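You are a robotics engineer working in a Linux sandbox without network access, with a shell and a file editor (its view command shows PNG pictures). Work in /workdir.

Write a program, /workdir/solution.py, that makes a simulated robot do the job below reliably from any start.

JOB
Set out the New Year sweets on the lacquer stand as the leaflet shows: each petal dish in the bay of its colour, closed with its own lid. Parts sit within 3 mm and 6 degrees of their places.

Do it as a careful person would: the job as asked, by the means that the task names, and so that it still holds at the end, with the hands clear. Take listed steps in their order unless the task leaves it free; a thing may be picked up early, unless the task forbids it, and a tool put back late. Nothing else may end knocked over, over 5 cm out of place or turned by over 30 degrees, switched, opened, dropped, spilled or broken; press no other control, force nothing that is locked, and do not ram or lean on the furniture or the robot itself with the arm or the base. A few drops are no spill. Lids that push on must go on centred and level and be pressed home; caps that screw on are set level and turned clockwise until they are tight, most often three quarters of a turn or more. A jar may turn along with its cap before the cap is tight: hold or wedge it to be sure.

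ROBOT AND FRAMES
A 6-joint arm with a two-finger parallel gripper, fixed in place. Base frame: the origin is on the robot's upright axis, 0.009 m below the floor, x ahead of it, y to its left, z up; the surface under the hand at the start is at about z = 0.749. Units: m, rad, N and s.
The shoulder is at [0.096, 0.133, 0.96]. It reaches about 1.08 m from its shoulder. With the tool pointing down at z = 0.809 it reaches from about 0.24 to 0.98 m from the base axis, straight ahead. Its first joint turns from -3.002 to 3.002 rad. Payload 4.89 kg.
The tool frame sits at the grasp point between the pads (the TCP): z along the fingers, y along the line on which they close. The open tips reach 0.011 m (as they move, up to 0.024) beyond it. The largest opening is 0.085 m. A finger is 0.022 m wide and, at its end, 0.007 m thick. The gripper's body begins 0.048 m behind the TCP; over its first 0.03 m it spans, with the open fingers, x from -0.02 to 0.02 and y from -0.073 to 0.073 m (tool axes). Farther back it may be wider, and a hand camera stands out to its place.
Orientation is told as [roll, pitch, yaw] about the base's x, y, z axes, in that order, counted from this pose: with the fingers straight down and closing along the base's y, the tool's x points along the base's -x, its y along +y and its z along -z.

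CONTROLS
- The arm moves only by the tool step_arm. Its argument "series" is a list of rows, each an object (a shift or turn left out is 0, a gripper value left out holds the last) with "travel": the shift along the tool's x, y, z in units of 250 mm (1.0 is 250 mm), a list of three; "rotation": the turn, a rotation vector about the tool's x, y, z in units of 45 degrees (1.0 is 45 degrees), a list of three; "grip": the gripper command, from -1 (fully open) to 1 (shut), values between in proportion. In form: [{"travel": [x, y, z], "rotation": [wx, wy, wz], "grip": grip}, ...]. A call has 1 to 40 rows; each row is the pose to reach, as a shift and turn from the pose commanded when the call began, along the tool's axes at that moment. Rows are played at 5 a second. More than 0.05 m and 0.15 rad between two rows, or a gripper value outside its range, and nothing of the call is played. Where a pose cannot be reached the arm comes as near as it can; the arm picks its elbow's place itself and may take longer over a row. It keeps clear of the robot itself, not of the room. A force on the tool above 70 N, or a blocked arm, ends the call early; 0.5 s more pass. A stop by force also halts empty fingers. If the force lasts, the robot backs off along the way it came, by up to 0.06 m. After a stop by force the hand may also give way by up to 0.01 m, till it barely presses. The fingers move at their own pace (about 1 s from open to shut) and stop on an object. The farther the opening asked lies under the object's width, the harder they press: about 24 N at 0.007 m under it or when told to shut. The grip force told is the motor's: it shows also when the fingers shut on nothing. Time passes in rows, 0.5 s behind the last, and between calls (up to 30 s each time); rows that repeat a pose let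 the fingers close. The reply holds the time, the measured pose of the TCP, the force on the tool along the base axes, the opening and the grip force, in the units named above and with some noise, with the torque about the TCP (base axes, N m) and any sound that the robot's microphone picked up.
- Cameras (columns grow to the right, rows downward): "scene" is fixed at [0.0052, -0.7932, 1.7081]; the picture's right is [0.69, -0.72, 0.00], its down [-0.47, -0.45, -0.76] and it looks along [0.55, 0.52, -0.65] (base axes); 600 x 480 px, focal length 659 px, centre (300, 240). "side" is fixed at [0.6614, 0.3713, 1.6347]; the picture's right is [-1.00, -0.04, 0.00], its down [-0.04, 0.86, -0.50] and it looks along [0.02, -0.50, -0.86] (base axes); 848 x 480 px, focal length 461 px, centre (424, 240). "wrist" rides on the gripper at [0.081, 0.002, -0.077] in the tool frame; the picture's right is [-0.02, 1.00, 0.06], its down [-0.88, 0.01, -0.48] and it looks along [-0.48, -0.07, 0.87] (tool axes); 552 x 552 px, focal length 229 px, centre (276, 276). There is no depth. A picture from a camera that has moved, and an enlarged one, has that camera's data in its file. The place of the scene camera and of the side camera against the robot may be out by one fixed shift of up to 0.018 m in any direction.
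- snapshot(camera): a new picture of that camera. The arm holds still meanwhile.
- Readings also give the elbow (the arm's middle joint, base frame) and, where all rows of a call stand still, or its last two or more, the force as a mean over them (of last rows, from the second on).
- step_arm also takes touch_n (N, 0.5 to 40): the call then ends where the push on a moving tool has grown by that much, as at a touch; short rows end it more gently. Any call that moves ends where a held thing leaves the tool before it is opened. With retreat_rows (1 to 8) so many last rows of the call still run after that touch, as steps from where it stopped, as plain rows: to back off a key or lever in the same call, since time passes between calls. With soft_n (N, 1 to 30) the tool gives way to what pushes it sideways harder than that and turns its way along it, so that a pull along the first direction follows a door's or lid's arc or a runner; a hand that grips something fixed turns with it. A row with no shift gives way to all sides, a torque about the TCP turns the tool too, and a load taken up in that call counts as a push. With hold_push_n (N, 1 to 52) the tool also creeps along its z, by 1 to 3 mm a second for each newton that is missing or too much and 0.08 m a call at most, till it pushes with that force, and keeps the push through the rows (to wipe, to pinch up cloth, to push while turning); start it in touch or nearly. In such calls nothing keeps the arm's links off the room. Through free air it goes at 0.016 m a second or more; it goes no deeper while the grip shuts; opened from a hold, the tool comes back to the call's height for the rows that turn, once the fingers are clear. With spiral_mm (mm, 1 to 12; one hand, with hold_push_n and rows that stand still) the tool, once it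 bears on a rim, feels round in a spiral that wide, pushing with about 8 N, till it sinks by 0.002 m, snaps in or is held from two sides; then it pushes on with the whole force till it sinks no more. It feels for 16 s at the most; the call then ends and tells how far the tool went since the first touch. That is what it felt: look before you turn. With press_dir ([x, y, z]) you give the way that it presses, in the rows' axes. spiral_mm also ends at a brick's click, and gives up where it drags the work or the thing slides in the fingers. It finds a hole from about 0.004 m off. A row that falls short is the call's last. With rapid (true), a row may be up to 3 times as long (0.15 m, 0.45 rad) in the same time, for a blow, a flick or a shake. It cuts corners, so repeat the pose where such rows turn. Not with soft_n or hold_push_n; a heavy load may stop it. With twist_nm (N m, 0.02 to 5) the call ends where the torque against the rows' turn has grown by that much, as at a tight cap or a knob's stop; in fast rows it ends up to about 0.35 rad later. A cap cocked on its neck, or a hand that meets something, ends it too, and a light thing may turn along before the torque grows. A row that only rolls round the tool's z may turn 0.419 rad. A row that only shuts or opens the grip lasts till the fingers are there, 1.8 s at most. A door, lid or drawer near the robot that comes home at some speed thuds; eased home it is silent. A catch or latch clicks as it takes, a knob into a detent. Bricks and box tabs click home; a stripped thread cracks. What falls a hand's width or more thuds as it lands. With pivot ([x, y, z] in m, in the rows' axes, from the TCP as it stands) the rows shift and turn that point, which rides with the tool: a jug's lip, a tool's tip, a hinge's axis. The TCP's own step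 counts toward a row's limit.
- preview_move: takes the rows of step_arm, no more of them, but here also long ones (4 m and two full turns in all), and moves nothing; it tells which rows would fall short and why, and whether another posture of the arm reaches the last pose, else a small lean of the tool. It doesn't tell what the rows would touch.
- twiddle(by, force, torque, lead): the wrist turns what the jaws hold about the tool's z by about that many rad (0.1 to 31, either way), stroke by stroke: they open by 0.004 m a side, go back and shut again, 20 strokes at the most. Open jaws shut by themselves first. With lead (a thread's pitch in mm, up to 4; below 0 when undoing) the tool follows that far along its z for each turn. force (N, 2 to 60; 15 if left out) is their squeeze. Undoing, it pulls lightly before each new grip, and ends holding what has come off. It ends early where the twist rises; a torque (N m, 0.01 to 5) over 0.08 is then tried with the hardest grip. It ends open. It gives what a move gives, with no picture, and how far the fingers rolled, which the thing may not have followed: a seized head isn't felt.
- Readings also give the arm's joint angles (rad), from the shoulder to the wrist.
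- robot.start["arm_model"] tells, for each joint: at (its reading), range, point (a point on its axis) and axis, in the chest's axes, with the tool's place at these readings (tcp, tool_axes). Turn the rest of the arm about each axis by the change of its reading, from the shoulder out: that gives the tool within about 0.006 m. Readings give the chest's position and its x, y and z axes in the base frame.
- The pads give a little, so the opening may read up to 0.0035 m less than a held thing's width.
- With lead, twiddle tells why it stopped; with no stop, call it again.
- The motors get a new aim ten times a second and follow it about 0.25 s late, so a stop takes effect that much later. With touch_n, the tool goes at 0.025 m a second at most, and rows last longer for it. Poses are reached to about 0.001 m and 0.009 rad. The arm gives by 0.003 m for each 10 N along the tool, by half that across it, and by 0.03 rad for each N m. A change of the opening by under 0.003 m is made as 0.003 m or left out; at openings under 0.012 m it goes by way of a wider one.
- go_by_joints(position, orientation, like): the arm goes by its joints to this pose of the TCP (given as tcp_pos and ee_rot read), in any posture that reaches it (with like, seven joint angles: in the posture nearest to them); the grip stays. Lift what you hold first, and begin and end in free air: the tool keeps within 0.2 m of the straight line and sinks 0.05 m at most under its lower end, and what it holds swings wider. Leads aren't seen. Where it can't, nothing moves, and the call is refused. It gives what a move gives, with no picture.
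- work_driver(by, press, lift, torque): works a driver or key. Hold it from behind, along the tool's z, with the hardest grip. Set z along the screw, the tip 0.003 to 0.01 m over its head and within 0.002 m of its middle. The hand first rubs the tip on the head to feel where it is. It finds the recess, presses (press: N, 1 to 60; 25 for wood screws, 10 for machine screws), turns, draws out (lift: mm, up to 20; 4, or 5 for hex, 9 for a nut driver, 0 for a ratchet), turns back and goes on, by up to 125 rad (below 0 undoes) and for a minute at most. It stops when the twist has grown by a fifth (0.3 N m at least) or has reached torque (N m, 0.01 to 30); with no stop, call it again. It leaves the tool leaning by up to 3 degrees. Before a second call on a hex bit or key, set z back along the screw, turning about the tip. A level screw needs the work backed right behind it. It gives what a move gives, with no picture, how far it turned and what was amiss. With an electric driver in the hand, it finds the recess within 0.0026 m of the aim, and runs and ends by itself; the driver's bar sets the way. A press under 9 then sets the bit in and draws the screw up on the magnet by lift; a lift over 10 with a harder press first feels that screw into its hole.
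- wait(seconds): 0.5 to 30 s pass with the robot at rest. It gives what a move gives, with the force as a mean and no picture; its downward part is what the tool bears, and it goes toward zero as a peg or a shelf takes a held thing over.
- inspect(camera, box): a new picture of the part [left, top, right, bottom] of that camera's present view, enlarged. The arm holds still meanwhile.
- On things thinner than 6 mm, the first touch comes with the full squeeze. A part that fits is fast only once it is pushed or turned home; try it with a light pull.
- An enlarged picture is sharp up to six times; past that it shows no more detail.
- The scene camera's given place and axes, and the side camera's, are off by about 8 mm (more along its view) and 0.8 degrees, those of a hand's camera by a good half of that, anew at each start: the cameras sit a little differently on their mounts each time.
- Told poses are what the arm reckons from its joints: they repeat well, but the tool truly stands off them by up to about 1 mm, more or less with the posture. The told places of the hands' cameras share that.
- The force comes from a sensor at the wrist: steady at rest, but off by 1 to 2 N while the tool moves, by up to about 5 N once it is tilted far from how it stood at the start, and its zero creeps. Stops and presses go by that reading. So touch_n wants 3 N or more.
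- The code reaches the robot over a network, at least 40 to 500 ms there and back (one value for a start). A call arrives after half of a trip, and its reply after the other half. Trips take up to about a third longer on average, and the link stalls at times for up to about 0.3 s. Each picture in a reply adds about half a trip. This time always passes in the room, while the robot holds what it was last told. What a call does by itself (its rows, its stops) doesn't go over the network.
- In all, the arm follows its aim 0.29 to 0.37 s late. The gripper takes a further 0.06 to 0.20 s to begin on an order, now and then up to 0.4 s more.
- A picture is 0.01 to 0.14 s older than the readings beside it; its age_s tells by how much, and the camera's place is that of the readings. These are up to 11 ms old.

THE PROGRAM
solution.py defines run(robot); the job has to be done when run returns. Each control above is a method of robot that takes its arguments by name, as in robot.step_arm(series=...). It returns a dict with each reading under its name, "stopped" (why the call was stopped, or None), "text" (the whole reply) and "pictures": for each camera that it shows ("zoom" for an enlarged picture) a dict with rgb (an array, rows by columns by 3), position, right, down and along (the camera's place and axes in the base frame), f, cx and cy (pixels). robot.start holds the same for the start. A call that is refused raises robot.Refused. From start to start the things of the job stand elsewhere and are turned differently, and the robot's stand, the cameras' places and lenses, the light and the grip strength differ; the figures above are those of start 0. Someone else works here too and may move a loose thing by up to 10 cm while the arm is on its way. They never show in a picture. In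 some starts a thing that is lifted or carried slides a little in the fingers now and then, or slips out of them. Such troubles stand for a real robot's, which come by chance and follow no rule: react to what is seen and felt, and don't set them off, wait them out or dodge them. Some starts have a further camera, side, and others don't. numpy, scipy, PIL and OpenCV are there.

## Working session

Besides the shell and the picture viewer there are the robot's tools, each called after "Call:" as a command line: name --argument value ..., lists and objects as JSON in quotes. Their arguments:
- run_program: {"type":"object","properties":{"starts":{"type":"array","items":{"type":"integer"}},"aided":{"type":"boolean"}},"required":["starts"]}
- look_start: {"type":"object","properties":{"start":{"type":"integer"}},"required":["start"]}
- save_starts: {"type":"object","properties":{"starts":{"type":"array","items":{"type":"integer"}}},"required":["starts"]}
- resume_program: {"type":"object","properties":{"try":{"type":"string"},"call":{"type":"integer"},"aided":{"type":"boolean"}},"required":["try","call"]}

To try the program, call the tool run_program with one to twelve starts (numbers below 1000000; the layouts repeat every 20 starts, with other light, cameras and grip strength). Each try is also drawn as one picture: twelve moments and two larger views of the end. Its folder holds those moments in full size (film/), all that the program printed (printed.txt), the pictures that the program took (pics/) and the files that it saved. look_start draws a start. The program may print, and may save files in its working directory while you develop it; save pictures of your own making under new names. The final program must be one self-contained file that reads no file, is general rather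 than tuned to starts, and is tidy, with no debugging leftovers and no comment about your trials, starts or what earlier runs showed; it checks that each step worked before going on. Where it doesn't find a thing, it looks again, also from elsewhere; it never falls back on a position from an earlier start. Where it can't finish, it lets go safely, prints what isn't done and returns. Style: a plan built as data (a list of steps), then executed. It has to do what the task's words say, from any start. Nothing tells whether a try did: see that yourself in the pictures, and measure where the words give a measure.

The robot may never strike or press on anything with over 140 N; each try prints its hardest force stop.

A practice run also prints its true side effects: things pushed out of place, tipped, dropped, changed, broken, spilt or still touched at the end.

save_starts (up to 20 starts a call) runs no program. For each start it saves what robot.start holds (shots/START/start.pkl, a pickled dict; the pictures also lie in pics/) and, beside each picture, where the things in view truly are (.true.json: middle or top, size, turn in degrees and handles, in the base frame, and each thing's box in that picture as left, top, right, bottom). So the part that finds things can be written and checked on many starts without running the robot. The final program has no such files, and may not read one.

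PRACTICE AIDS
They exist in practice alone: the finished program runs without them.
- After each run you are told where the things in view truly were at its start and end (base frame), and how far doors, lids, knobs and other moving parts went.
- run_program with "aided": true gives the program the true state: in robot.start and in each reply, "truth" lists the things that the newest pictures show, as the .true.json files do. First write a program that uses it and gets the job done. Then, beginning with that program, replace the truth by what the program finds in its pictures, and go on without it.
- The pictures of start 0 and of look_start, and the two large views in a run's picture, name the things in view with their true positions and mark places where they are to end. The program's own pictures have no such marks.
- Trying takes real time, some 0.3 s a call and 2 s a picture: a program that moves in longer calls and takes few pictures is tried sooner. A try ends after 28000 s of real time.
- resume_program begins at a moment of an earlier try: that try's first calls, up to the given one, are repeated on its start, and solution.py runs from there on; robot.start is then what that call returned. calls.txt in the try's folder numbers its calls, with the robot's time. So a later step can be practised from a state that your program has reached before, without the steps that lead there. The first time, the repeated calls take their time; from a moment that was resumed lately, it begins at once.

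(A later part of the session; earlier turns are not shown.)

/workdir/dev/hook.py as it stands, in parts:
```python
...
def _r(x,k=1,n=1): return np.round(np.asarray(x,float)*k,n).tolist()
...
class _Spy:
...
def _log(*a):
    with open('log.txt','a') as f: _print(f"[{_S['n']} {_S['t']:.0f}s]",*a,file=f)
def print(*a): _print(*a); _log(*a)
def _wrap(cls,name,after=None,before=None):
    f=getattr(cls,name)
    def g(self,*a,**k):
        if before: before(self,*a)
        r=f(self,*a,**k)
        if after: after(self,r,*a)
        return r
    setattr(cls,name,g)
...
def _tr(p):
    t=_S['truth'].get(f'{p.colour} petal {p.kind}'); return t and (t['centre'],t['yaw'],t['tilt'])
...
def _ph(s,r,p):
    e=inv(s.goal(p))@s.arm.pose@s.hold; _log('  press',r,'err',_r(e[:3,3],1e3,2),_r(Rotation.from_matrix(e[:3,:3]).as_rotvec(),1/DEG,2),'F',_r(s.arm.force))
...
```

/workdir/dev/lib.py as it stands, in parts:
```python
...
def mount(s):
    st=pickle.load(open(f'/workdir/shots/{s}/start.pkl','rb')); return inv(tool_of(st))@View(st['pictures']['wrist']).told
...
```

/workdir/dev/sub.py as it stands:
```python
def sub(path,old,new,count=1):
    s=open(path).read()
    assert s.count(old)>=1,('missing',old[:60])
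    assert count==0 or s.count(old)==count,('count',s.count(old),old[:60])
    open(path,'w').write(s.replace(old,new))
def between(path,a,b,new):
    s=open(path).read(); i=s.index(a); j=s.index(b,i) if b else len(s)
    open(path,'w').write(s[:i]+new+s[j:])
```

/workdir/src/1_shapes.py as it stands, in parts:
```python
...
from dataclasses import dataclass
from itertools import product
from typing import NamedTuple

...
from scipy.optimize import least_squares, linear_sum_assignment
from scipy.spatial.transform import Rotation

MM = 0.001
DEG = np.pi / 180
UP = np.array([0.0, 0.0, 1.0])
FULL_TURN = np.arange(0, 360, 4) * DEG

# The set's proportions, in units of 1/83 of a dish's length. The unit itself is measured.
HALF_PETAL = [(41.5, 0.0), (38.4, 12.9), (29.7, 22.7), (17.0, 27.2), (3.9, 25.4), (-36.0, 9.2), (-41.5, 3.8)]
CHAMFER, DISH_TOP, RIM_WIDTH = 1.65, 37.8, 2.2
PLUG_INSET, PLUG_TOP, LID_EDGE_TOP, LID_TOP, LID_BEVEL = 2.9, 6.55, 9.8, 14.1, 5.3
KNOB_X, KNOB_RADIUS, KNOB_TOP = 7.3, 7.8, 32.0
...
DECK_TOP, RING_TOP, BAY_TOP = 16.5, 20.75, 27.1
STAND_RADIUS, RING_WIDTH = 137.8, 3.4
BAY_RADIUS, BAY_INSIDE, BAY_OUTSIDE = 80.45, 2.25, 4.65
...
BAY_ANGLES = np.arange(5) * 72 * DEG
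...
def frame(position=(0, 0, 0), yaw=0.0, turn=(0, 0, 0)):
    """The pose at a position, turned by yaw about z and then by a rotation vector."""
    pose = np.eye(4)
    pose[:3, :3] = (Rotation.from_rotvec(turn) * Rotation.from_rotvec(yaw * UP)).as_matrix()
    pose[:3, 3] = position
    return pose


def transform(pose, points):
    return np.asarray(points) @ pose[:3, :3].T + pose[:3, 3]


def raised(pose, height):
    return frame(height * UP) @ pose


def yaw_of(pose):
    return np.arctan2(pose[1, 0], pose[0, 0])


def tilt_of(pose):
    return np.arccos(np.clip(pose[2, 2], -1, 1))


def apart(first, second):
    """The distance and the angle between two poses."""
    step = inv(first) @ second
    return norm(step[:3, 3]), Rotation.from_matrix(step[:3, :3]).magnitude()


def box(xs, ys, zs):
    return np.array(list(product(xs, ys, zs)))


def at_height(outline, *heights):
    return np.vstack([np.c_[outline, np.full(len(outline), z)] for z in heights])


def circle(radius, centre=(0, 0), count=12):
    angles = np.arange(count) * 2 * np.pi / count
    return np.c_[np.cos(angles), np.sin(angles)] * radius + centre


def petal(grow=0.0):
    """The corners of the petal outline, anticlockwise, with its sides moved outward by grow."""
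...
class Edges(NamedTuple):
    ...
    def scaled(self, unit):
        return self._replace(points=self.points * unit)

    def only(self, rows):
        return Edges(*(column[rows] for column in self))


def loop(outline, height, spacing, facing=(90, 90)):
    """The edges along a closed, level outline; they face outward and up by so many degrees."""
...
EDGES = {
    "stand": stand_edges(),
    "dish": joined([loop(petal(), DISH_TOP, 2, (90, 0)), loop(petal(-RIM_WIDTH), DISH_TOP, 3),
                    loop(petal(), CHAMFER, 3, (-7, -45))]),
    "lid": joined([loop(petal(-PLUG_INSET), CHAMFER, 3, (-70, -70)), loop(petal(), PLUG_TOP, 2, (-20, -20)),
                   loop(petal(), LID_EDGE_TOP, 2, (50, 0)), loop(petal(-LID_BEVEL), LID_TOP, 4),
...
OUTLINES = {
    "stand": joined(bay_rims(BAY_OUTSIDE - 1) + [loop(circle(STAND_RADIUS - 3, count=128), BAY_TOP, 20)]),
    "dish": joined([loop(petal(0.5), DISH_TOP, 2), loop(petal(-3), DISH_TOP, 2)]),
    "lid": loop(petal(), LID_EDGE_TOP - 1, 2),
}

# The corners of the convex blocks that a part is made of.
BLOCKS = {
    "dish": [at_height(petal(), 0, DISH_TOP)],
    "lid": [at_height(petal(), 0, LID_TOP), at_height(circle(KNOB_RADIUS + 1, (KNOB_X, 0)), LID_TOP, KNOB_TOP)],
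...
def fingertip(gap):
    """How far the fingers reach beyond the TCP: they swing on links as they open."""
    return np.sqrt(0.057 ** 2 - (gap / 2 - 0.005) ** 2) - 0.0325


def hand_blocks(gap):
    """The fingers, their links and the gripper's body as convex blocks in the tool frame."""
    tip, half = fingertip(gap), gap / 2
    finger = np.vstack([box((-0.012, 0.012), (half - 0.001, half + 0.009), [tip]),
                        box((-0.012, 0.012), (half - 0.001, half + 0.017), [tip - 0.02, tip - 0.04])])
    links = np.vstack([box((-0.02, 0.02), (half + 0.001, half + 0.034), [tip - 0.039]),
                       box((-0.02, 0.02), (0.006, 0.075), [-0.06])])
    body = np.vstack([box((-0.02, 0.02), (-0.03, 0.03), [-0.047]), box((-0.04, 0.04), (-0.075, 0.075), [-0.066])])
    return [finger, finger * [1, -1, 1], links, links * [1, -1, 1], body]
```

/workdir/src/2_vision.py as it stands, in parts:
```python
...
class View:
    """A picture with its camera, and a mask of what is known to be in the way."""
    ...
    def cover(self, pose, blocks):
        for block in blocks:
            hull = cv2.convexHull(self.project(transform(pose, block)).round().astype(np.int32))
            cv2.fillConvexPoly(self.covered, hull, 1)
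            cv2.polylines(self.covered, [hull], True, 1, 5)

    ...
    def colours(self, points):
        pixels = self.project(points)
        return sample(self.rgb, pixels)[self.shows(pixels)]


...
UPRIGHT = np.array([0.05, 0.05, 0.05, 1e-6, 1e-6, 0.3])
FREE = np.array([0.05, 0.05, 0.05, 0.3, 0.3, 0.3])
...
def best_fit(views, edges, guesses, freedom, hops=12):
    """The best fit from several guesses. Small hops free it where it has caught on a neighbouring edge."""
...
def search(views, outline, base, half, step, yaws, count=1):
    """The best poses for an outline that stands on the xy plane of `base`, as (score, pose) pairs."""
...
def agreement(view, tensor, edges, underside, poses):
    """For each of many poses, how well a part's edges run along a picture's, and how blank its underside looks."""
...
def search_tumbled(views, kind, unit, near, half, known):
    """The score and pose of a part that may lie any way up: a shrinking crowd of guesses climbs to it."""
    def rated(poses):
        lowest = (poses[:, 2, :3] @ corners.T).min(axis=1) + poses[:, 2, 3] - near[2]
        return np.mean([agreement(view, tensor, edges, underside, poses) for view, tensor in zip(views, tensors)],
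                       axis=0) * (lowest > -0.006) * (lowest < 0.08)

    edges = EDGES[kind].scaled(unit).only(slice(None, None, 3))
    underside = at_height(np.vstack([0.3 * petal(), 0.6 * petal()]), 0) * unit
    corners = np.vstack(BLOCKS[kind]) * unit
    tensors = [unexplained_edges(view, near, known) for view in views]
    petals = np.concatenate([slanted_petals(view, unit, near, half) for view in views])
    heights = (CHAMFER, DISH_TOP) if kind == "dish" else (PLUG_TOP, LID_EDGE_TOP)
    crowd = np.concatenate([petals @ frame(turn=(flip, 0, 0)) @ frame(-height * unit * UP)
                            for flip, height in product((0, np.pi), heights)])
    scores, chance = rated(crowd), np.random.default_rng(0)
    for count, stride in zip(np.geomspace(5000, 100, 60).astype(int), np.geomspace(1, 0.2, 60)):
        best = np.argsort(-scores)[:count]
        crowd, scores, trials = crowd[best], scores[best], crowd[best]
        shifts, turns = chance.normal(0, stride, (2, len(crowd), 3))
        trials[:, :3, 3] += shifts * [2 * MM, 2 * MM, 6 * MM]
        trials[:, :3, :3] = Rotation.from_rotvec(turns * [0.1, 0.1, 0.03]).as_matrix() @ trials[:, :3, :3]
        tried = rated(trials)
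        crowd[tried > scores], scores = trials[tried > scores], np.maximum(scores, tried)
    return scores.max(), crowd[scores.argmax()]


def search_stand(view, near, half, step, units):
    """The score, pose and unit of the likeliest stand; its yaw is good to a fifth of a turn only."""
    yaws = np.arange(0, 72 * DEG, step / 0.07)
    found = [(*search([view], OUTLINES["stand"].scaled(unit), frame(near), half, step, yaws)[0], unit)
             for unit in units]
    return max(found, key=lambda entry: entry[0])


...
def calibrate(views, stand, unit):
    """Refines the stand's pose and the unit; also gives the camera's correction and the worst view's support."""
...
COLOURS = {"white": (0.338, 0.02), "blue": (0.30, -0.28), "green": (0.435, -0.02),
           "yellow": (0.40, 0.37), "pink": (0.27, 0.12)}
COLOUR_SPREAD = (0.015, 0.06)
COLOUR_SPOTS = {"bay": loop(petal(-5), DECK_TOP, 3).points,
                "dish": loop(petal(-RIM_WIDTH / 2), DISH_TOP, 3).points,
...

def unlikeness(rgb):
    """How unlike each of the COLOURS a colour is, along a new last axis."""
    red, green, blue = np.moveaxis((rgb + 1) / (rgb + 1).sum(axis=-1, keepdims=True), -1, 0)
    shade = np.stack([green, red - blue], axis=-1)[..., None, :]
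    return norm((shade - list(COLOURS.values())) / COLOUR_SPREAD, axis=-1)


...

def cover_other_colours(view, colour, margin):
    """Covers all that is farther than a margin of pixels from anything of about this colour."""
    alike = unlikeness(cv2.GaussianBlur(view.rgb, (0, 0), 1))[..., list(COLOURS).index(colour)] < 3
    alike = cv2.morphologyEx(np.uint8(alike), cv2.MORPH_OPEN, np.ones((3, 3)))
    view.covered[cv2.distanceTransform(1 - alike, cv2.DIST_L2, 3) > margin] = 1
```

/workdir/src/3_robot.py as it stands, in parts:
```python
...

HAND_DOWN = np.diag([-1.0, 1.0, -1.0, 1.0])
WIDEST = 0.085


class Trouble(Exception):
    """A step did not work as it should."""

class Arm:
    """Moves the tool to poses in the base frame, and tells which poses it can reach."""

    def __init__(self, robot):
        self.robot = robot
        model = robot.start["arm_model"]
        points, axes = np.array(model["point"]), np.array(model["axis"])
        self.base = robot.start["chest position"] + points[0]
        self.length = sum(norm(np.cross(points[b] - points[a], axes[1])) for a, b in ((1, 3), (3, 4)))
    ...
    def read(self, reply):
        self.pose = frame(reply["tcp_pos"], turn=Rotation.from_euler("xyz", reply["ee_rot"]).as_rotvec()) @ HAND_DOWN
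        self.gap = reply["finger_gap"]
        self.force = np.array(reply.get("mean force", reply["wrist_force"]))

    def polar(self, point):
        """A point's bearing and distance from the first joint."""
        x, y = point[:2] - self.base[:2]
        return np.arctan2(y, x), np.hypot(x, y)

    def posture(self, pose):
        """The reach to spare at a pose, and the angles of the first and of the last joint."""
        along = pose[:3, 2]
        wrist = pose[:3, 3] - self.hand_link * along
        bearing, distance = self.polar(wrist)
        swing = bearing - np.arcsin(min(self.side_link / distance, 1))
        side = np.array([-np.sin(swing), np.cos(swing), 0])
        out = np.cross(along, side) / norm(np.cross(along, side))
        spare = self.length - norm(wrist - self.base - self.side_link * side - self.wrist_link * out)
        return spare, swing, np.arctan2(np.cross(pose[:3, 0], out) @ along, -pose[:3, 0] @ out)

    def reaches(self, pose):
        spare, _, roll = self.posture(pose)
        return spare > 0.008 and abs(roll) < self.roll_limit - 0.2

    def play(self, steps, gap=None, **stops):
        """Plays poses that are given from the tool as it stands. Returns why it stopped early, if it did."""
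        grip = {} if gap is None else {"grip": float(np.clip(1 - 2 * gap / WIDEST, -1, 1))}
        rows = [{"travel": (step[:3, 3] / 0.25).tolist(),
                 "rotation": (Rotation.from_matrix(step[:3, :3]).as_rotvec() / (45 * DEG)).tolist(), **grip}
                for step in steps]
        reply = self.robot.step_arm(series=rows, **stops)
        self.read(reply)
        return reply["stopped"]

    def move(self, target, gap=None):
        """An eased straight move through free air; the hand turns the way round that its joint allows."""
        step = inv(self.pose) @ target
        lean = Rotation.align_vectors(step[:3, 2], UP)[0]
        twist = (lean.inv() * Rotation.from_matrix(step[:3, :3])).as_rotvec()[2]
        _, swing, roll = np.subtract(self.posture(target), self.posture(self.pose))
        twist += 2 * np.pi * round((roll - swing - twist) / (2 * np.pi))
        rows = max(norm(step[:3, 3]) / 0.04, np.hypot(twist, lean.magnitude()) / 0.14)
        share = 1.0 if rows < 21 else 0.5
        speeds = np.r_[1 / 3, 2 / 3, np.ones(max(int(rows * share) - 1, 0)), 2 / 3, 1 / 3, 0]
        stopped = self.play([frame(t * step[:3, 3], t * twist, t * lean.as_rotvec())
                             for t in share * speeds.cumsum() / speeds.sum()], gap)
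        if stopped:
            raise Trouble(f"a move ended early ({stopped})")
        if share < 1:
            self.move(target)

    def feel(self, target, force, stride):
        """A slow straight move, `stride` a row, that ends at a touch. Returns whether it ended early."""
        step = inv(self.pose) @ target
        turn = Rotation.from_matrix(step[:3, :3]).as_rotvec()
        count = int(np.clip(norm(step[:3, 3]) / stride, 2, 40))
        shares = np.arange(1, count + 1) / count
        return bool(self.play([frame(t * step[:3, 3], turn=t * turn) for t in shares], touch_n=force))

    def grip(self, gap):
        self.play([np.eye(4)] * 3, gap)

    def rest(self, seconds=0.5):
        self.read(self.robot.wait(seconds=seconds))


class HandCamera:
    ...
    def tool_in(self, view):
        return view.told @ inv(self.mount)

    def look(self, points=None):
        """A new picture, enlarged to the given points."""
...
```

```bash
cd /workdir && cp -r src /tmp/src_bak && PYTHONPATH=dev python3 - <<'E'
from sub import *
p='src/1_shapes.py'
sub(p,'from itertools import product\n','from itertools import combinations, product\n')
sub(p,'from scipy.spatial.transform','from scipy.spatial import ConvexHull\nfrom scipy.spatial.transform')
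sub(p,'''def yaw_of(pose):''','''def drawn_back(tool, distance):
    return tool @ frame(-distance * UP)


def yaw_of(pose):''')
sub(p,'''def at_height(''','''def filled(corners):
    """The corners of a block, with points on all the lines between them."""
    return np.vstack([np.linspace(first, second, 5) for first, second in combinations(corners, 2)])


def outside(corners, points):
    """How far, at least, the points lie outside the convex hull of the corners."""
    planes = ConvexHull(corners).equations
    return (points @ planes[:, :-1].T + planes[:, -1]).max(axis=1)


def at_height(''')
sub(p,'''# The corners of the convex blocks that a part is made of.
BLOCKS = {
''','''# The corners of the convex blocks that enclose a thing.
BLOCKS = {
    "stand": [np.vstack([at_height(circle(STAND_RADIUS + 3, count=16), 0, RING_TOP),
                         at_height(circle(STAND_RADIUS - 8, count=16), BAY_TOP)])],
''')
sub(p,'''    return [finger, finger * [1, -1, 1], links, links * [1, -1, 1], body]

''','''    return [finger, finger * [1, -1, 1], links, links * [1, -1, 1], body]


class Grasp(NamedTuple):
    pose: np.ndarray        # of the tool, in the part's frame
    width: float


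def pinch(pads, lean, width):
    """The grasp that closes along the y of `pads`, and leans away from its z."""
    return Grasp(pads @ frame(turn=(0, lean, 0)) @ frame((fingertip(width) - PAD_DEPTH) * UP) @ HAND_DOWN, width)


def carrying_grasps(kind, unit, leans):
    """The grasps across a dish's round end, or on a lid's knob."""
    if kind == "dish":
        middle, lowest, width, twists = WIDEST_X, BAY_TOP - DECK_TOP + 6, PETAL_WIDTH, FLAT_TWISTS
    else:
        middle, lowest, width, twists = KNOB_X, LID_TOP + 3, 2 * KNOB_RADIUS, np.arange(0, 360, 30) * DEG
    for twist, lean in product(twists, leans):
        height = lowest * unit + PAD_DEPTH * np.cos(lean) + 0.01 * abs(np.sin(lean))
        yield pinch(frame((middle * unit, 0, height), twist), lean, width * unit)


def all_grasps(kind, unit):
    """The grasps from all round a part: also those on its two faces, and across its underside."""
    yield from carrying_grasps(kind, unit, np.arange(-70, 71, 10) * DEG)
    top = (DISH_TOP if kind == "dish" else LID_TOP) * unit
    side = loop(petal(), 0, 15).scaled(unit)
    for (point, tangent), way, lean in product(zip(side.points, side.tangents), (0, np.pi), (-0.6, 0, 0.6)):
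        outward = frame(point + top / 2 * UP, np.arctan2(tangent[1], tangent[0])) @ frame(turn=(np.pi / 2, 0, 0))
        yield pinch(outward @ frame(-7 * unit * UP, way), lean, top)
    for twist, lean in product(FLAT_TWISTS, np.arange(80, 281, 20) * DEG):
        yield pinch(frame((WIDEST_X * unit, 0, top / 2), twist), lean, PETAL_WIDTH * unit)

''')
sub(p,'''FULL_TURN = np.arange(0, 360, 4) * DEG
''','''FULL_TURN = np.arange(0, 360, 4) * DEG
HAND_DOWN = np.diag([-1.0, 1.0, -1.0, 1.0])
WIDE_OPEN = 0.085
PAD_DEPTH = 0.008           # from the fingertips back to the spot with which the pads hold
''')
sub(p,'''CHAMFER, DISH_TOP''','''PETAL_WIDTH, WIDEST_X = 54.4, 14.0
FLAT_TWISTS = np.array([-21, 21, -159, 159]) * DEG      # two sides of the petal run along each of these
CHAMFER, DISH_TOP''')

p='src/2_vision.py'
sub(p,'''        return np.mean([agreement(view, tensor, edges, underside, poses) for view, tensor in zip(views, tensors)],
                       axis=0) * (lowest > -0.006) * (lowest < 0.08)
''','''        likely = (lowest > -0.006) & (lowest < 0.08) & ((poses[:, 2, 2] > -0.5) | (kind == "lid"))
        return likely * np.mean([agreement(*pair, edges, underside, poses) for pair in zip(views, tensors)], axis=0)
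''')
between(p,'def unlikeness','def cover_other','''def unlikeness(rgb, paleness=0.0):
    """How unlike each of the COLOURS, washed out by that share, a colour is; along a new last axis."""
    red, green, blue = np.moveaxis((rgb + 1) / (rgb + 1).sum(axis=-1, keepdims=True), -1, 0)
    shades = (1 - paleness) * np.array(list(COLOURS.values())) + paleness * np.array(COLOURS["white"])
    return norm((np.stack([green, red - blue], axis=-1)[..., None, :] - shades) / COLOUR_SPREAD, axis=-1)


def colour_misfits(views, points):
    """How unlike each of the COLOURS these points look, allowing for glare; all zero where they don't show."""
    rgb = np.vstack([view.colours(points) for view in views])
    if len(rgb) < 10:
        return np.zeros(len(COLOURS))
    misfits = np.min([unlikeness(rgb, paleness) + GLARE * paleness for paleness in np.linspace(0, 1, 9)], axis=0)
    return np.median(misfits, axis=0)


''')
sub(p,'''COLOUR_SPOTS =''','''GLARE = 3.0                 # the misfit of a colour that glare has washed out to white
COLOUR_SPOTS =''')

p='src/3_robot.py'
sub(p,'''HAND_DOWN = np.diag([-1.0, 1.0, -1.0, 1.0])
WIDEST = 0.085


''','')
sub(p,'WIDEST','WIDE_OPEN')
sub(p,'''        self.force = np.array(reply.get("mean force", reply["wrist_force"]))
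''','')
sub(p,'''class Arm:''','''class Posture(NamedTuple):
    swing: float            # the angle of the first joint
    roll: float             # the angle of the last joint
    wrist: np.ndarray       # the two bends of the wrist, and the end of the forearm


class Arm:''')
between(p,'    def posture(','    def play(','''    def posture(self, pose):
        along = pose[:3, 2]
        wrist = pose[:3, 3] - self.hand_link * along
        bearing, distance = self.polar(wrist)
        swing = bearing - np.arcsin(min(self.side_link / distance, 1))
        side = np.array([-np.sin(swing), np.cos(swing), 0])
        out = np.cross(along, side) / norm(np.cross(along, side))
        return Posture(swing, np.arctan2(np.cross(pose[:3, 0], out) @ along, -pose[:3, 0] @ out),
                       np.cumsum([wrist, -self.wrist_link * out, -self.side_link * side], axis=0))

    def reaches(self, pose):
        _, roll, wrist = self.posture(pose)
        return 0.2 < norm(wrist[-1] - self.base) < self.length - 0.008 and abs(roll) < self.roll_limit - 0.2

''')
sub(p,'''        self.read(reply)
        return reply["stopped"]''','''        self.read(reply)
        if "left the tool" in (reply["stopped"] or ""):
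            raise Trouble("it slipped out of the fingers")
        return reply["stopped"]''')
sub(p,'''        _, swing, roll = np.subtract(self.posture(target), self.posture(self.pose))''','''        swing, roll = np.subtract(self.posture(target)[:2], self.posture(self.pose)[:2])''')
E
cat > src/4_job.py <<'E'
# ---------------------------------------------------------------- the job

KINDS = ("dish", "lid")
TABLE_GUESS = 0.749         # only aims the first look; the stand tells the true height
LOOKOUT_HEIGHT = 0.33       # over the table: higher than the leaflet
PASSING = 0.014             # how much wider than a part the fingers open to pass it
STEEPEST = 52 * DEG         # the most that the hand leans
SURE = 0.72                 # the support from which a fit is believed


@dataclass
class Part:
    kind: str
    colour: str
    pose: np.ndarray = None     # where it was last seen or let go
    lost: bool = True
    seat: np.ndarray = None     # its pose on the stand, once it is seen to sit there

    def __str__(self):
        return f"the {self.colour} {self.kind}"


def cheapest(options, surcharge):
    """Of (cost, choice) pairs, the choice that costs least together with its surcharge."""
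    least, best = np.inf, None
    for cost, choice in sorted(options, key=lambda option: option[0]):
        if cost >= least:
            break
        total = cost + surcharge(choice)
        if total < least:
            least, best = total, choice
    if best is None:
        raise Trouble("it is out of reach")
    return best


class Job:
    def __init__(self, robot):
        self.robot = robot
        self.arm = Arm(robot)
        self.eye = HandCamera(robot, self.arm)
        self.parts = {(kind, colour): Part(kind, colour) for kind in KINDS for colour in COLOURS}
        self.table, self.unit = TABLE_GUESS, MM
        self.stand, self.bays = None, {}
        self.ground = []                        # the poses in which parts were seen to stand on the table
        self.held, self.hold = None, None       # the part in the hand, and its pose in the tool frame

    # ---- what is where

    def blocks(self, kind, pose=np.eye(4)):
        return [transform(pose, block * self.unit) for block in BLOCKS[kind]]

    def edges(self, kind):
        return EDGES[kind].scaled(self.unit)

    def around(self, pose, radius, top=DISH_TOP):
        """Points round a thing, to enlarge a picture to."""
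        return transform(pose, at_height(circle(radius, count=16), 0, top) * self.unit)

    def standing(self, but=None):
        """The kind and the pose of each part whose place is known."""
        return [(part.kind, part.pose if part.seat is None else self.stand @ part.seat)
                for part in self.parts.values() if not part.lost and part is not self.held and part is not but]

    def on_table(self, pose):
        return (abs(pose[2, 3] - self.table) < 0.006 and tilt_of(pose) < 3 * DEG
                and apart(pose, self.stand)[0] > STAND_RADIUS * self.unit)

    def goal(self, part):
        """The pose in which a part is to end."""
        if part.kind == "dish":
            return self.stand @ raised(self.bays[part.colour], DECK_TOP * self.unit)
        seat = self.parts["dish", part.colour].seat
        if seat is None:
            raise Trouble("its dish is not in its bay")
        return self.stand @ raised(seat, (DISH_TOP - PLUG_TOP) * self.unit)

    def misfits(self, views, kind, pose):
        return colour_misfits(views, transform(pose, COLOUR_SPOTS[kind] * self.unit))

    def recognises(self, part, view, fit):
        """Whether a fit is a good one, and of a thing that may have the part's colour."""
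        misfits = dict(zip(COLOURS, self.misfits([view], part.kind, fit.pose)))
        return fit.support > SURE and misfits[part.colour] < min(misfits.values()) + GLARE + 0.2

    def room(self, points, but):
        """The least distance from the points to the stand and the other parts.

        Beyond the ground on which the set was seen, something like the leaflet may slope upward.
        """
        things = [block for thing in [("stand", self.stand), *self.standing(but)] for block in self.blocks(*thing)]
        ground = np.vstack([self.arm.base, things[0], *(self.blocks("dish", pose)[0] for pose in self.ground)])
        beyond = outside(ground[:, :2], points[:, :2]) - 0.01
        slope = np.maximum(points[:, 2] - self.table, 0) * np.cos(60 * DEG) - beyond * np.sin(60 * DEG)
        return np.min([slope, *(outside(thing, points) for thing in things)])

    def crowding(self, part, tool, width):
        """The cost of a pose at which the open hand or the wrist comes close to anything but the part."""
        hand = [transform(tool, block) for block in (*hand_blocks(width + PASSING), self.eye.block)]
        wrist = [joint + box(*[(-0.06, 0.06)] * 3) for joint in self.arm.posture(tool).wrist]
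        points = np.vstack([filled(block) for block in hand + wrist])
        return max(0.004 - min(self.room(points, part), points[:, 2].min() - self.table), 0) / (2 * MM)

    # ---- getting about

    def lookout(self, bearing, distance):
        """A high pose from which the camera sees the table at that bearing and distance."""
        spot = frame(self.arm.base * [1, 1, 0], bearing)
        return spot @ frame((np.clip(distance, 0.4, 0.72), 0, self.table + LOOKOUT_HEIGHT),
                            turn=(0, -8 * DEG if distance > 0.72 else 0, 0)) @ HAND_DOWN

    def load(self):
        return self.blocks(self.held.kind, self.hold) if self.held else []

    def aloft(self, pose, load=()):
        """The pose, moved to where the hand passes over the whole set: upward with a load, else along the fingers."""
        tops = [block[:, 2].max() for thing in self.standing() for block in self.blocks(*thing)]
        top = max(tops + [self.table + (DECK_TOP + DISH_TOP) * self.unit])
        rise = top + 0.02 - transform(pose, np.vstack([*hand_blocks(0.01), self.eye.block, *load]))[:, 2].min()
        return raised(pose, rise) if load else drawn_back(pose, rise / -pose[2, 2])

    def in_reach(self, tool, load):
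        return all(self.arm.reaches(pose) for pose in (tool, self.aloft(tool), self.aloft(tool, load)))

    def rise(self):
        clear = self.aloft(self.arm.pose, self.load())
        if clear[2, 3] > self.arm.pose[2, 3] + 0.004:
            self.arm.move(clear)

    def travel(self, pose, gap=None):
        """Goes over the set to a pose; where the hand has to swing over far, it does so higher up."""
        self.rise()
        if tilt_of(inv(self.arm.pose) @ pose) > 25 * DEG:
            for end in (self.arm.pose, pose):
                higher = raised(end, 0.05)
                if end[2, 3] < self.table + 0.25 and self.arm.reaches(higher):
                    self.arm.move(higher)
        self.arm.move(pose, gap)

    def overlook(self, point):
        """Goes to a lookout over the point, unless it already lies well in view."""
        ray = point - self.eye.pose()[:3, 3]
        ahead, aside, down = ray @ self.arm.pose[:3, :3] * [-1, 1, 1]
        if not (down > 0.3 and -0.1 < ahead / down < 0.5 and abs(aside / down) < 0.45):
            self.travel(self.lookout(*self.arm.polar(point)), WIDE_OPEN)

    def withdraw(self):
        self.travel(self.lookout(self.arm.polar(self.arm.pose[:3, 3])[0], 0.45), WIDE_OPEN)

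    # ---- the stand

    def find_stand(self):
        """Spots the stand in any camera, moving the arm for other views if need be, and measures it."""
        views = [View(picture) for picture in self.robot.start["pictures"].values()]
        self.arm.move(raised(self.arm.pose, max(self.table + LOOKOUT_HEIGHT - self.arm.pose[2, 3], 0)))
        for bearing in (0, 0.6, 1.2, -0.6, -1.2, 0):
            spotted = [search_stand(view, (0.55, 0, self.table), 0.9, 4 * MM, np.arange(0.78, 1.17, 0.03) * MM)
                       for view in views]
            score, pose, _ = max(spotted, key=lambda entry: entry[0])
            if score > 0.28 and self.measure_stand(pose[:3, 3]):
                return
            self.arm.move(self.lookout(bearing, 0.55))
            views = [self.eye.look(), View(self.robot.snapshot(camera="scene")["pictures"]["scene"])]
        raise Trouble("the stand was not found")

    def measure_stand(self, near):
        """Views the stand from several sides, which also calibrates the camera; names its bays."""
        self.arm.move(self.lookout(*self.arm.polar(near)))
        views = [self.eye.look(self.around(frame(near), STAND_RADIUS + 50))]
        _, pose, unit = search_stand(views[0], near, 0.24, 1.5 * MM, np.arange(0.76, 1.18, 0.015) * MM)
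        if best_fit(views, EDGES["stand"].scaled(unit), [pose], UPRIGHT).support < 0.45:
            return False
        bearing, _ = self.arm.polar(pose[:3, 3])
        for roll, pitch, yaw, ahead, aside in ((25, 0, 0, -0.02, -0.12), (0, 0, -100, -0.02, 0), (0, 20, 0, 0.03, 0),
                                               (0, -15, 0, -0.12, 0), (0, 0, 100, -0.02, 0), (-25, 0, 0, -0.02, 0.12)):
            turn = Rotation.from_euler("xyz", (roll * DEG, pitch * DEG, 0)).as_rotvec()
            camera = frame(pose[:3, 3], bearing + yaw * DEG) @ frame((ahead, aside, 0.24), turn=turn)
            self.arm.move(camera @ HAND_DOWN @ frame(-self.eye.mount[:3, 3]))
            self.arm.rest()
            views.append(self.eye.look(self.around(pose, STAND_RADIUS + 15)))
        stand, unit, correction, support = calibrate(views, pose, unit)
        if support < SURE:
            return False
        self.stand, self.table, self.unit, self.eye.correction = stand, stand[2, 3], unit, correction
        for view in views:
            view.camera = view.told @ correction
        bays = [frame(yaw=angle) @ frame((BAY_RADIUS * unit, 0, 0)) for angle in BAY_ANGLES]
        _, order = linear_sum_assignment(np.array([self.misfits(views, "bay", stand @ bay) for bay in bays]).T)
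        self.bays = {colour: bays[index] for colour, index in zip(COLOURS, order)}
        return True

    def track_stand(self, near, radius):
        """Refines the stand's pose from a picture; returns whether it lay about where it was thought to."""
        view = self.eye.look(self.around(near, radius))
        view.cover(self.eye.tool_in(view), self.load())
        for kind, pose in self.standing():
            view.cover(pose, self.blocks(kind))
        fit = best_fit([view], self.edges("stand"), [self.stand], UPRIGHT)
        found = fit.support > 0.6 and abs(fit.pose[2, 3] - self.table) < 0.004
        if found:
            self.stand = fit.pose
        return found

    def find_stand_again(self):
        """Finds a stand that has been moved; the colours tell which way round it is."""
        def mismatch(stand):
            total = 0.0
            for index, (colour, bay) in enumerate(self.bays.items()):
                layers = [("bay", bay)] + [(kind, self.parts[kind, colour].seat) for kind in KINDS]
                kind, seat = [layer for layer in layers if layer[1] is not None][-1]
                total += self.misfits([view], kind, stand @ seat)[index]
            return total

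        before = self.stand
        bearing, distance = self.arm.polar(before[:3, 3])
        for swing, out in ((0, 0.1), (0.15, 0.15), (-0.15, 0.05)):
            self.travel(self.lookout(bearing + swing, min(distance + out, 0.72)))
            view = self.eye.look(self.around(before, STAND_RADIUS + 110))
            view.cover(self.eye.tool_in(view), self.load())
            _, pose, _ = search_stand(view, before[:3, 3], 0.3, 1.5 * MM, [self.unit])
            self.stand = min((pose @ frame(yaw=angle) for angle in BAY_ANGLES), key=mismatch)
            if self.track_stand(self.stand, STAND_RADIUS + 5):
                return
        self.stand = before
        raise Trouble("the stand is no longer to be seen")

    # ---- finding parts

    def note(self, part, pose):
        part.pose, part.lost, part.seat = pose, False, None
        if self.on_table(pose) and all(apart(pose, other)[0] > 0.01 for other in self.ground):
            self.ground.append(pose)

    def fit_on_table(self, view, kind, near):
        (_, guess), = search([view], OUTLINES[kind].scaled(self.unit), frame((*near[:2], self.table)),
                             0.08, MM, FULL_TURN)
        return best_fit([view], self.edges(kind), [guess], UPRIGHT)

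    def fit_askew(self, view, kind, guess):
        """The fit of a part that may have shifted and tipped a little from the guess."""
        fit = best_fit([view], self.edges(kind), [guess], FREE)
        if fit.support > 0.88:
            return fit
        tips = np.array([-10, 0, 10]) * DEG
        planes = [guess @ frame((0, 0, sink), turn=(roll, pitch, 0))
                  for sink, roll, pitch in product((-0.008, 0, 0.008), tips, tips)]
        found = [search([view], OUTLINES[kind].scaled(self.unit), plane, 0.07, MM, np.arange(-21, 22, 3) * DEG)[0]
                 for plane in planes]
        return best_fit([view], self.edges(kind), [fit.pose] + [pose for _, pose in found], FREE, hops=40)

    def scan(self, lookouts, middle, half):
        """Looks from these poses for parts that stand on the table, then closely at each likely spot."""
        views = []
        for pose in lookouts:
            self.travel(pose, WIDE_OPEN)
            views.append(self.eye.look())
        spots, sightings = [], {kind: [] for kind in KINDS}
        for kind in KINDS:
            found = search(views, OUTLINES[kind].scaled(self.unit), frame((*middle[:2], self.table)),
                           half, 2 * MM, FULL_TURN, 16)
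            spots += [(kind, pose) for score, pose in found if score > 0.3 and self.on_table(pose)][:8]
        for kind, pose in sorted(spots, key=lambda spot: -self.arm.polar(spot[1][:3, 3])[0]):
            self.overlook(pose[:3, 3])
            view = self.eye.look(self.around(pose, 60))
            fit = self.fit_on_table(view, kind, pose[:3, 3])
            is_new = all(apart(fit.pose, other)[0] > 0.02 for other, _ in sightings[kind])
            if fit.support > SURE and self.on_table(fit.pose) and is_new:
                sightings[kind].append((fit.pose, self.misfits([view], kind, fit.pose)))
        for kind in KINDS:
            self.name(kind, sightings[kind])

    def name(self, kind, sightings):
        """Shares the sightings out among the loose parts by colour, and by where these were before."""
        loose = [part for part in self.parts.values() if part.kind == kind and part.seat is None]
        costs = [[misfits[list(COLOURS).index(part.colour)] + (not part.lost and apart(part.pose, pose)[0] > 0.02)
                  for part in loose] for pose, misfits in sightings]
        for row, column in zip(*linear_sum_assignment(np.reshape(costs, (len(sightings), len(loose))))):
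            self.note(loose[column], sightings[row][0])

    def survey(self):
        """Finds all parts; where one is missing, it looks again from other places."""
        bearing, _ = self.arm.polar(self.stand[:3, 3])
        for places in ([(0.55, 0.48), (0, 0.48), (-0.55, 0.48), (-0.45, 0.8), (0, 0.8), (0.45, 0.8)],
                       [(0.8, 0.8), (0.9, 0.45), (0.25, 0.62), (-0.25, 0.62), (-0.9, 0.45), (-0.8, 0.8)]):
            self.scan([self.lookout(bearing + swing, out) for swing, out in places], self.stand[:3, 3], 0.68)
            if not any(part.lost for part in self.parts.values()):
                return

    def find_tumbled(self, part, near, half):
        """Looks from four sides for a part that may lie any way up, also on the stand or on other parts."""
        bearing, distance = self.arm.polar(near)
        views = []
        for aside, out in ((-0.2, 0.05), (0, -0.1), (0.2, 0.05), (0, 0.08)):
            self.travel(self.lookout(bearing + aside / distance, distance + out), WIDE_OPEN)
            view = self.eye.look(self.around(frame(near), half / self.unit))
            cover_other_colours(view, part.colour, 0.012 * view.focal / norm(view.camera[:3, 3] - near))
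            views.append(view)
        known = [transform(pose, self.edges(kind).points) for kind, pose in [("stand", self.stand), *self.standing()]]
        score, pose = search_tumbled(views, part.kind, self.unit, near, half, np.vstack(known))
        if score > 0.27:
            self.note(part, best_fit(views, self.edges(part.kind), [pose], FREE).pose)

    def find_again(self, part):
        """Searches ever more widely for a part."""
        near = np.r_[(self.stand if part.pose is None else part.pose)[:2, 3], self.table]
        bearing, distance = self.arm.polar(near)
        searches = [(self.scan, [self.lookout(bearing + swing, distance) for swing in (-0.12, 0.12)], near, 0.25),
                    (self.find_tumbled, part, near, 0.18), (self.survey,), (self.find_tumbled, part, near, 0.32)]
        for look, *details in searches:
            look(*details)
            if not part.lost:
                return
        raise Trouble("it is nowhere to be seen")

    # ---- picking

    def choose_grasp(self, part):
        """A grasp that is in reach at both ends of the way, leaves room, and shows the camera the part's round end."""
        def surcharge(grasp):
            ends = [part.pose @ grasp.pose, self.goal(part) @ grasp.pose]
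            if not all(self.in_reach(end, self.blocks(part.kind, inv(grasp.pose))) for end in ends):
                return np.inf
            return sum(self.crowding(part, end, grasp.width) for end in ends)

        grasps = carrying_grasps(part.kind, self.unit, np.arange(-30, 31, 5) * DEG)
        return cheapest([(yaw_of(grasp.pose @ HAND_DOWN) ** 2 / 4 + 12 * tilt_of(grasp.pose @ HAND_DOWN), grasp)
                         for grasp in grasps], surcharge)

    def sight(self, part):
        """Measures a part on the table from where the hand is; returns whether it lay as expected."""
        view = self.eye.look(self.around(part.pose, 58))
        fit = best_fit([view], self.edges(part.kind), [frame(part.pose[:3, 3], yaw_of(part.pose))], UPRIGHT)
        if fit.support < 0.85:
            fit = max(fit, self.fit_on_table(view, part.kind, part.pose[:3, 3]), key=lambda found: found.support)
        if not (self.recognises(part, view, fit) and self.on_table(fit.pose)):
            part.lost = True
            raise Trouble("it is not where it was")
        distance, angle = apart(part.pose, fit.pose)
        self.note(part, fit.pose)
        return distance < 0.006 and angle < 5 * DEG

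    def reach_down(self, tool):
        self.arm.move(drawn_back(tool, 0.03))
        if self.arm.feel(tool, 5, 0.004):
            raise Trouble("the fingers met something on the way down")

    def take(self, part, grasp):
        self.arm.grip(0)
        if abs(self.arm.gap - grasp.width) > 0.005:
            raise Trouble("the fingers did not close on it")
        self.held, self.hold = part, inv(self.arm.pose) @ part.pose

    def pick(self, part):
        for _ in range(4):
            grasp = self.choose_grasp(part)
            self.travel(self.aloft(part.pose @ grasp.pose), grasp.width + PASSING)
            if self.sight(part):
                break
        else:
            raise Trouble("it does not stay in one place")
        self.reach_down(part.pose @ grasp.pose)
        if not self.sight(part):
            raise Trouble("it moved as the hand came down")
        if apart(self.arm.pose, part.pose @ grasp.pose)[0] > 1.5 * MM:
            self.arm.feel(part.pose @ grasp.pose, 5, MM)
        self.take(part, grasp)
        self.measure_hold()

    def measure_hold(self):
        """Sees how the part lies in the fingers now."""
        view = self.eye.look(transform(self.arm.pose @ self.hold, at_height(petal(10), 0, DISH_TOP) * self.unit))
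        tool = self.eye.tool_in(view)
        fit = self.fit_askew(view, self.held.kind, tool @ self.hold)
        if fit.support < SURE:
            raise Trouble("it is not to be made out in the fingers")
        self.hold = inv(tool) @ fit.pose

    # ---- placing

    def line_up(self, part, height):
        """Brings the held part to that height over its goal, by pictures of both."""
        foot = at_height(petal(), 0) * self.unit
        for allowed in np.linspace(0.8, 1.5, 8) * MM:
            if not self.track_stand(self.goal(part), 110):
                self.find_stand_again()
                self.travel(self.aloft(self.goal(part) @ inv(self.hold), self.load()))
                continue
            self.measure_hold()
            wanted = raised(self.goal(part), height)
            misses = transform(self.arm.pose @ self.hold, foot) - transform(wanted, foot)
            if norm(misses * [1, 1, 0.4], axis=1).max() < allowed:
                return
            if misses[:, 2].mean() > 0.01 and norm(misses[:, :2], axis=1).max() > 0.008:
                self.arm.move(self.aloft(wanted @ inv(self.hold), self.load()))
            self.arm.move(wanted @ inv(self.hold))
        raise Trouble("it could not be lined up")

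    def press_home(self, part, force):
        """Lowers the held part until it bears; returns whether it then lies at its full depth."""
        home = self.goal(part) @ inv(self.hold)
        bears = self.arm.feel(raised(home, -0.01), force, 1.2 * MM)
        return bears and self.arm.pose[2, 3] - home[2, 3] < 1.5 * MM

    def place(self, part):
        depth = (BAY_TOP - DECK_TOP if part.kind == "dish" else PLUG_TOP) * self.unit
        for force in (6, 8, 12, 16):
            self.travel(self.aloft(self.goal(part) @ inv(self.hold), self.load()))
            self.line_up(part, depth + 0.005)
            if self.press_home(part, force):
                self.let_go()
                return
        raise Trouble("it does not go home")

    def let_go(self):
        if self.held:
            self.held.pose, self.held.lost = self.arm.pose @ self.hold, True
            self.held = None
        self.arm.grip(self.arm.gap + PASSING)
        self.rise()

    def check_seat(self, part, allowed):
        """Sees whether a part sits level and at full depth in its place, and notes just how."""
        measured = part.seat is not None
        if not measured:
            part.seat, part.lost = inv(self.stand) @ self.goal(part), False
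        tracked = self.track_stand(self.goal(part), 110)
        goal, edges = self.goal(part), self.edges(part.kind)
        view = self.eye.look(self.around(goal, 55))
        fit = best_fit([view], edges.only(edges.points[:, 2] > CHAMFER * self.unit + MM), [goal], FREE, hops=40)
        outline = OUTLINES[part.kind].scaled(self.unit).points
        misses = transform(fit.pose, outline) - transform(goal, outline)
        if not (tracked and self.recognises(part, view, fit) and np.abs(misses).max() < allowed):
            part.seat = None
        elif not measured:
            part.seat = inv(self.stand) @ frame(goal[:3, 3] + misses.mean(axis=0) * [1, 1, 0], yaw_of(fit.pose))
        return part.seat is not None

    # ---- after a mishap

    def retrieve(self, part):
        """Takes a part that lies askew from wherever the hand can get at it, and stands it on the table."""
        def surcharge(grasp):
            tool = part.pose @ grasp.pose
            if not self.in_reach(tool, self.blocks(part.kind, inv(grasp.pose))):
                return np.inf
            return self.crowding(part, tool, grasp.width)

        options = []
        for grasp in all_grasps(part.kind, self.unit):
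            lean_now, lean_then = tilt_of(part.pose @ grasp.pose @ HAND_DOWN), tilt_of(grasp.pose @ HAND_DOWN)
            if lean_now < STEEPEST:
                roll = self.arm.posture(part.pose @ grasp.pose).roll
                options.append((lean_now ** 2 + lean_then ** 2 + abs(roll) / 20, grasp))
        grasp = cheapest(options, surcharge)
        self.travel(self.aloft(part.pose @ grasp.pose), grasp.width + PASSING)
        self.reach_down(part.pose @ grasp.pose)
        self.take(part, grasp)
        self.put_down()

    def put_down(self):
        """Sets the held part on a free spot of the table, as nearly upright as the hand can lean."""
        def surcharge(tool):
            if not self.in_reach(tool, self.load()):
                return np.inf
            room = self.room(transform(tool, np.vstack(self.load())), self.held)
            return self.crowding(self.held, tool, self.arm.gap) + max(0.03 - room, 0) / 0.01

        tool = inv(self.hold)
        lean = Rotation.align_vectors(-UP, tool[:3, 2])[0]
        tool = frame(turn=lean.as_rotvec() * (1 - STEEPEST / max(lean.magnitude(), STEEPEST))) @ tool
        corners = transform(tool, np.vstack(self.load()))
        tool = frame(-np.r_[corners[:, :2].mean(axis=0), corners[:, 2].min()]) @ tool
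        places = [frame((*spot[:2, 3], self.table), yaw) @ tool for spot in self.ground for yaw in FULL_TURN[::6]]
        tool = cheapest([(np.dot(apart(self.arm.pose, place), (2, 0.2)), place) for place in places], surcharge)
        self.travel(self.aloft(tool, self.load()))
        self.arm.move(raised(tool, 0.04))
        self.arm.feel(raised(tool, -0.015), 4, 2 * MM)
        self.let_go()

    def free_hand(self):
        """Leaves the hand empty and clear of everything."""
        for _ in range(3):
            try:
                self.arm.rest(1.5)
                if self.held and self.arm.gap > 0.005:
                    self.put_down()
                else:
                    self.let_go()
                return
            except Trouble as trouble:
                print(f"Freeing the hand: {trouble}.")
        raise Trouble("the hand could not be freed")

    # ---- the steps

    def advance(self, part):
        """Takes a part one stage on: from lying askew to the table, or from the table to its place."""
        if part.lost:
            self.find_again(part)
        if self.on_table(part.pose):
            self.pick(part)
            self.place(part)
            if not self.check_seat(part, 2 * MM):
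                raise Trouble("it does not sit right")
            return
        if np.less(apart(part.pose, self.goal(part)), (0.004, 4 * DEG)).all():
            self.travel(self.aloft(part.pose @ self.choose_grasp(part).pose), WIDE_OPEN)
            if self.check_seat(part, 2 * MM):
                return
        self.retrieve(part)

    def set_out(self, kind, colour):
        """Brings one part to its place, starting afresh after any mishap."""
        part, dish = self.parts[kind, colour], self.parts["dish", colour]
        for _ in range(8):
            if part.seat is not None or (kind == "lid" and dish.seat is None):
                return
            try:
                self.advance(part)
            except Trouble as trouble:
                print(f"Setting out {part}: {trouble}.")
                self.free_hand()
                part.lost = True

    def review(self, kind, colour):
        """Sees from above that a part still sits in its place, and sets it out again if it doesn't."""
        part = self.parts[kind, colour]
        if part.seat is not None:
            self.overlook(self.goal(part)[:3, 3])
            if not self.track_stand(self.stand, STAND_RADIUS + 5):
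                self.find_stand_again()
            part.lost = not self.check_seat(part, 3 * MM)
        self.set_out(kind, colour)


def make_plan():
    """The leaflet's steps: the stand, then the five dishes, then the five lids."""
    plan = [(Job.find_stand,), (Job.survey,)]
    plan += [(step, kind, colour) for kind in KINDS for step in (Job.set_out, Job.review) for colour in COLOURS]
    return plan + [(Job.withdraw,)]


def carry_out(job, plan):
    """Runs the steps in turn; returns whether it came to their end."""
    try:
        for step, *details in plan:
            step(job, *details)
    except (Trouble, job.robot.Refused) as trouble:
        print(f"Stopped: {trouble}.")
        return False
    return True


def run(robot):
    job = Job(robot)
    if not carry_out(job, make_plan()):
        carry_out(job, [(Job.free_hand,), (Job.withdraw,)])
    undone = [str(part) for part in job.parts.values() if part.seat is None]
    print(f"Not set out: {', '.join(undone)}." if undone else "All five dishes are set out and closed.")
E
PYTHONPATH=dev python3 - <<'E'
from sub import *
between('dev/hook.py',"_wrap(Job,'choose_grasp'","_wrap(Job,'measure_hold'",'''_wrap(Job,'take',before=lambda s,p,g:_log('  take twist',_r(yaw_of(g.pose@HAND_DOWN)/DEG,1,0),'lean',_r(tilt_of(g.pose@HAND_DOWN)/DEG,1,0),'tool lean',_r(tilt_of(s.arm.pose@HAND_DOWN)/DEG,1,0),'w',_r(g.width,1e3),'crowd',_r(s.crowding(p,p.pose@g.pose,g.width))))
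_wrap(Job,'find_tumbled',lambda s,r,p,*a:_log('  tumbled',p.lost,_tr(p)))
_wrap(Job,'retrieve',before=lambda s,p:print('retrieve',p,'tilt',_r(tilt_of(p.pose)/DEG,1,0)))
_wrap(Job,'put_down',lambda s,r:_log('  put down',_r(s.arm.pose[:3,3],1e3),'lean',_r(tilt_of(s.arm.pose@HAND_DOWN)/DEG,1,0)))
_wrap(Job,'name',before=lambda s,k,S:[_log('  sighting',k,_r(P[:3,3],1e3,0),_r(m)) for P,m in S])
_wrap(Job,'review',before=lambda s,*a:_log('== review',*a))
_st=search_tumbled
def search_tumbled(*a):
    r=_st(*a); _log('  tumbled score',_r(r[0],1,2)); return r
''')
between('dev/hook.py',"def _ph(","_run=run",'''def _ph(s,r,p,f):
    e=inv(s.goal(p))@s.arm.pose@s.hold; _log('  press',r,'err',_r(e[:3,3],1e3,2),_r(Rotation.from_matrix(e[:3,:3]).as_rotvec(),1/DEG,2))
_wrap(Job,'press_home',_ph,lambda s,p,f:_ph(s,'before',p,f))
_wrap(Job,'check_seat',lambda s,r,p,a:(_log if r else print)('  SEAT',r,p,a,r and _r((inv(s.bays[p.colour])@p.seat)[:2,3],1e3,2),_tr(p)))
''')
E
sh dev/build.sh dev; python3 -m pyflakes solution.py 2>/dev/null | head; python3 - <<'E'
exec(open('/workdir/dev/lib.py').read())
class R: start=pickle.load(open('/workdir/shots/0/start.pkl','rb'))
a=Arm(R); print(a.base,a.length,a.side_link,a.wrist_link,a.hand_link,a.roll_limit)
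for d in (.24,.3,.34,.4): print(d,norm(a.posture(frame((d,0,.8))@HAND_DOWN).wrist[-1]-a.base))
print(len(list(all_grasps('lid',MM))),len(list(all_grasps('dish',MM))))
E
```

```text
[ 0.06   -0.0002  0.9601] 0.81710244150901 0.13403560999999997 0.09994480999999997 0.24204567999999996 3.05433
0.24 0.0843983849100704
0.3 0.12862232095865125
0.34 0.16732851858405084
0.4 0.22777183009182275
326 206
```

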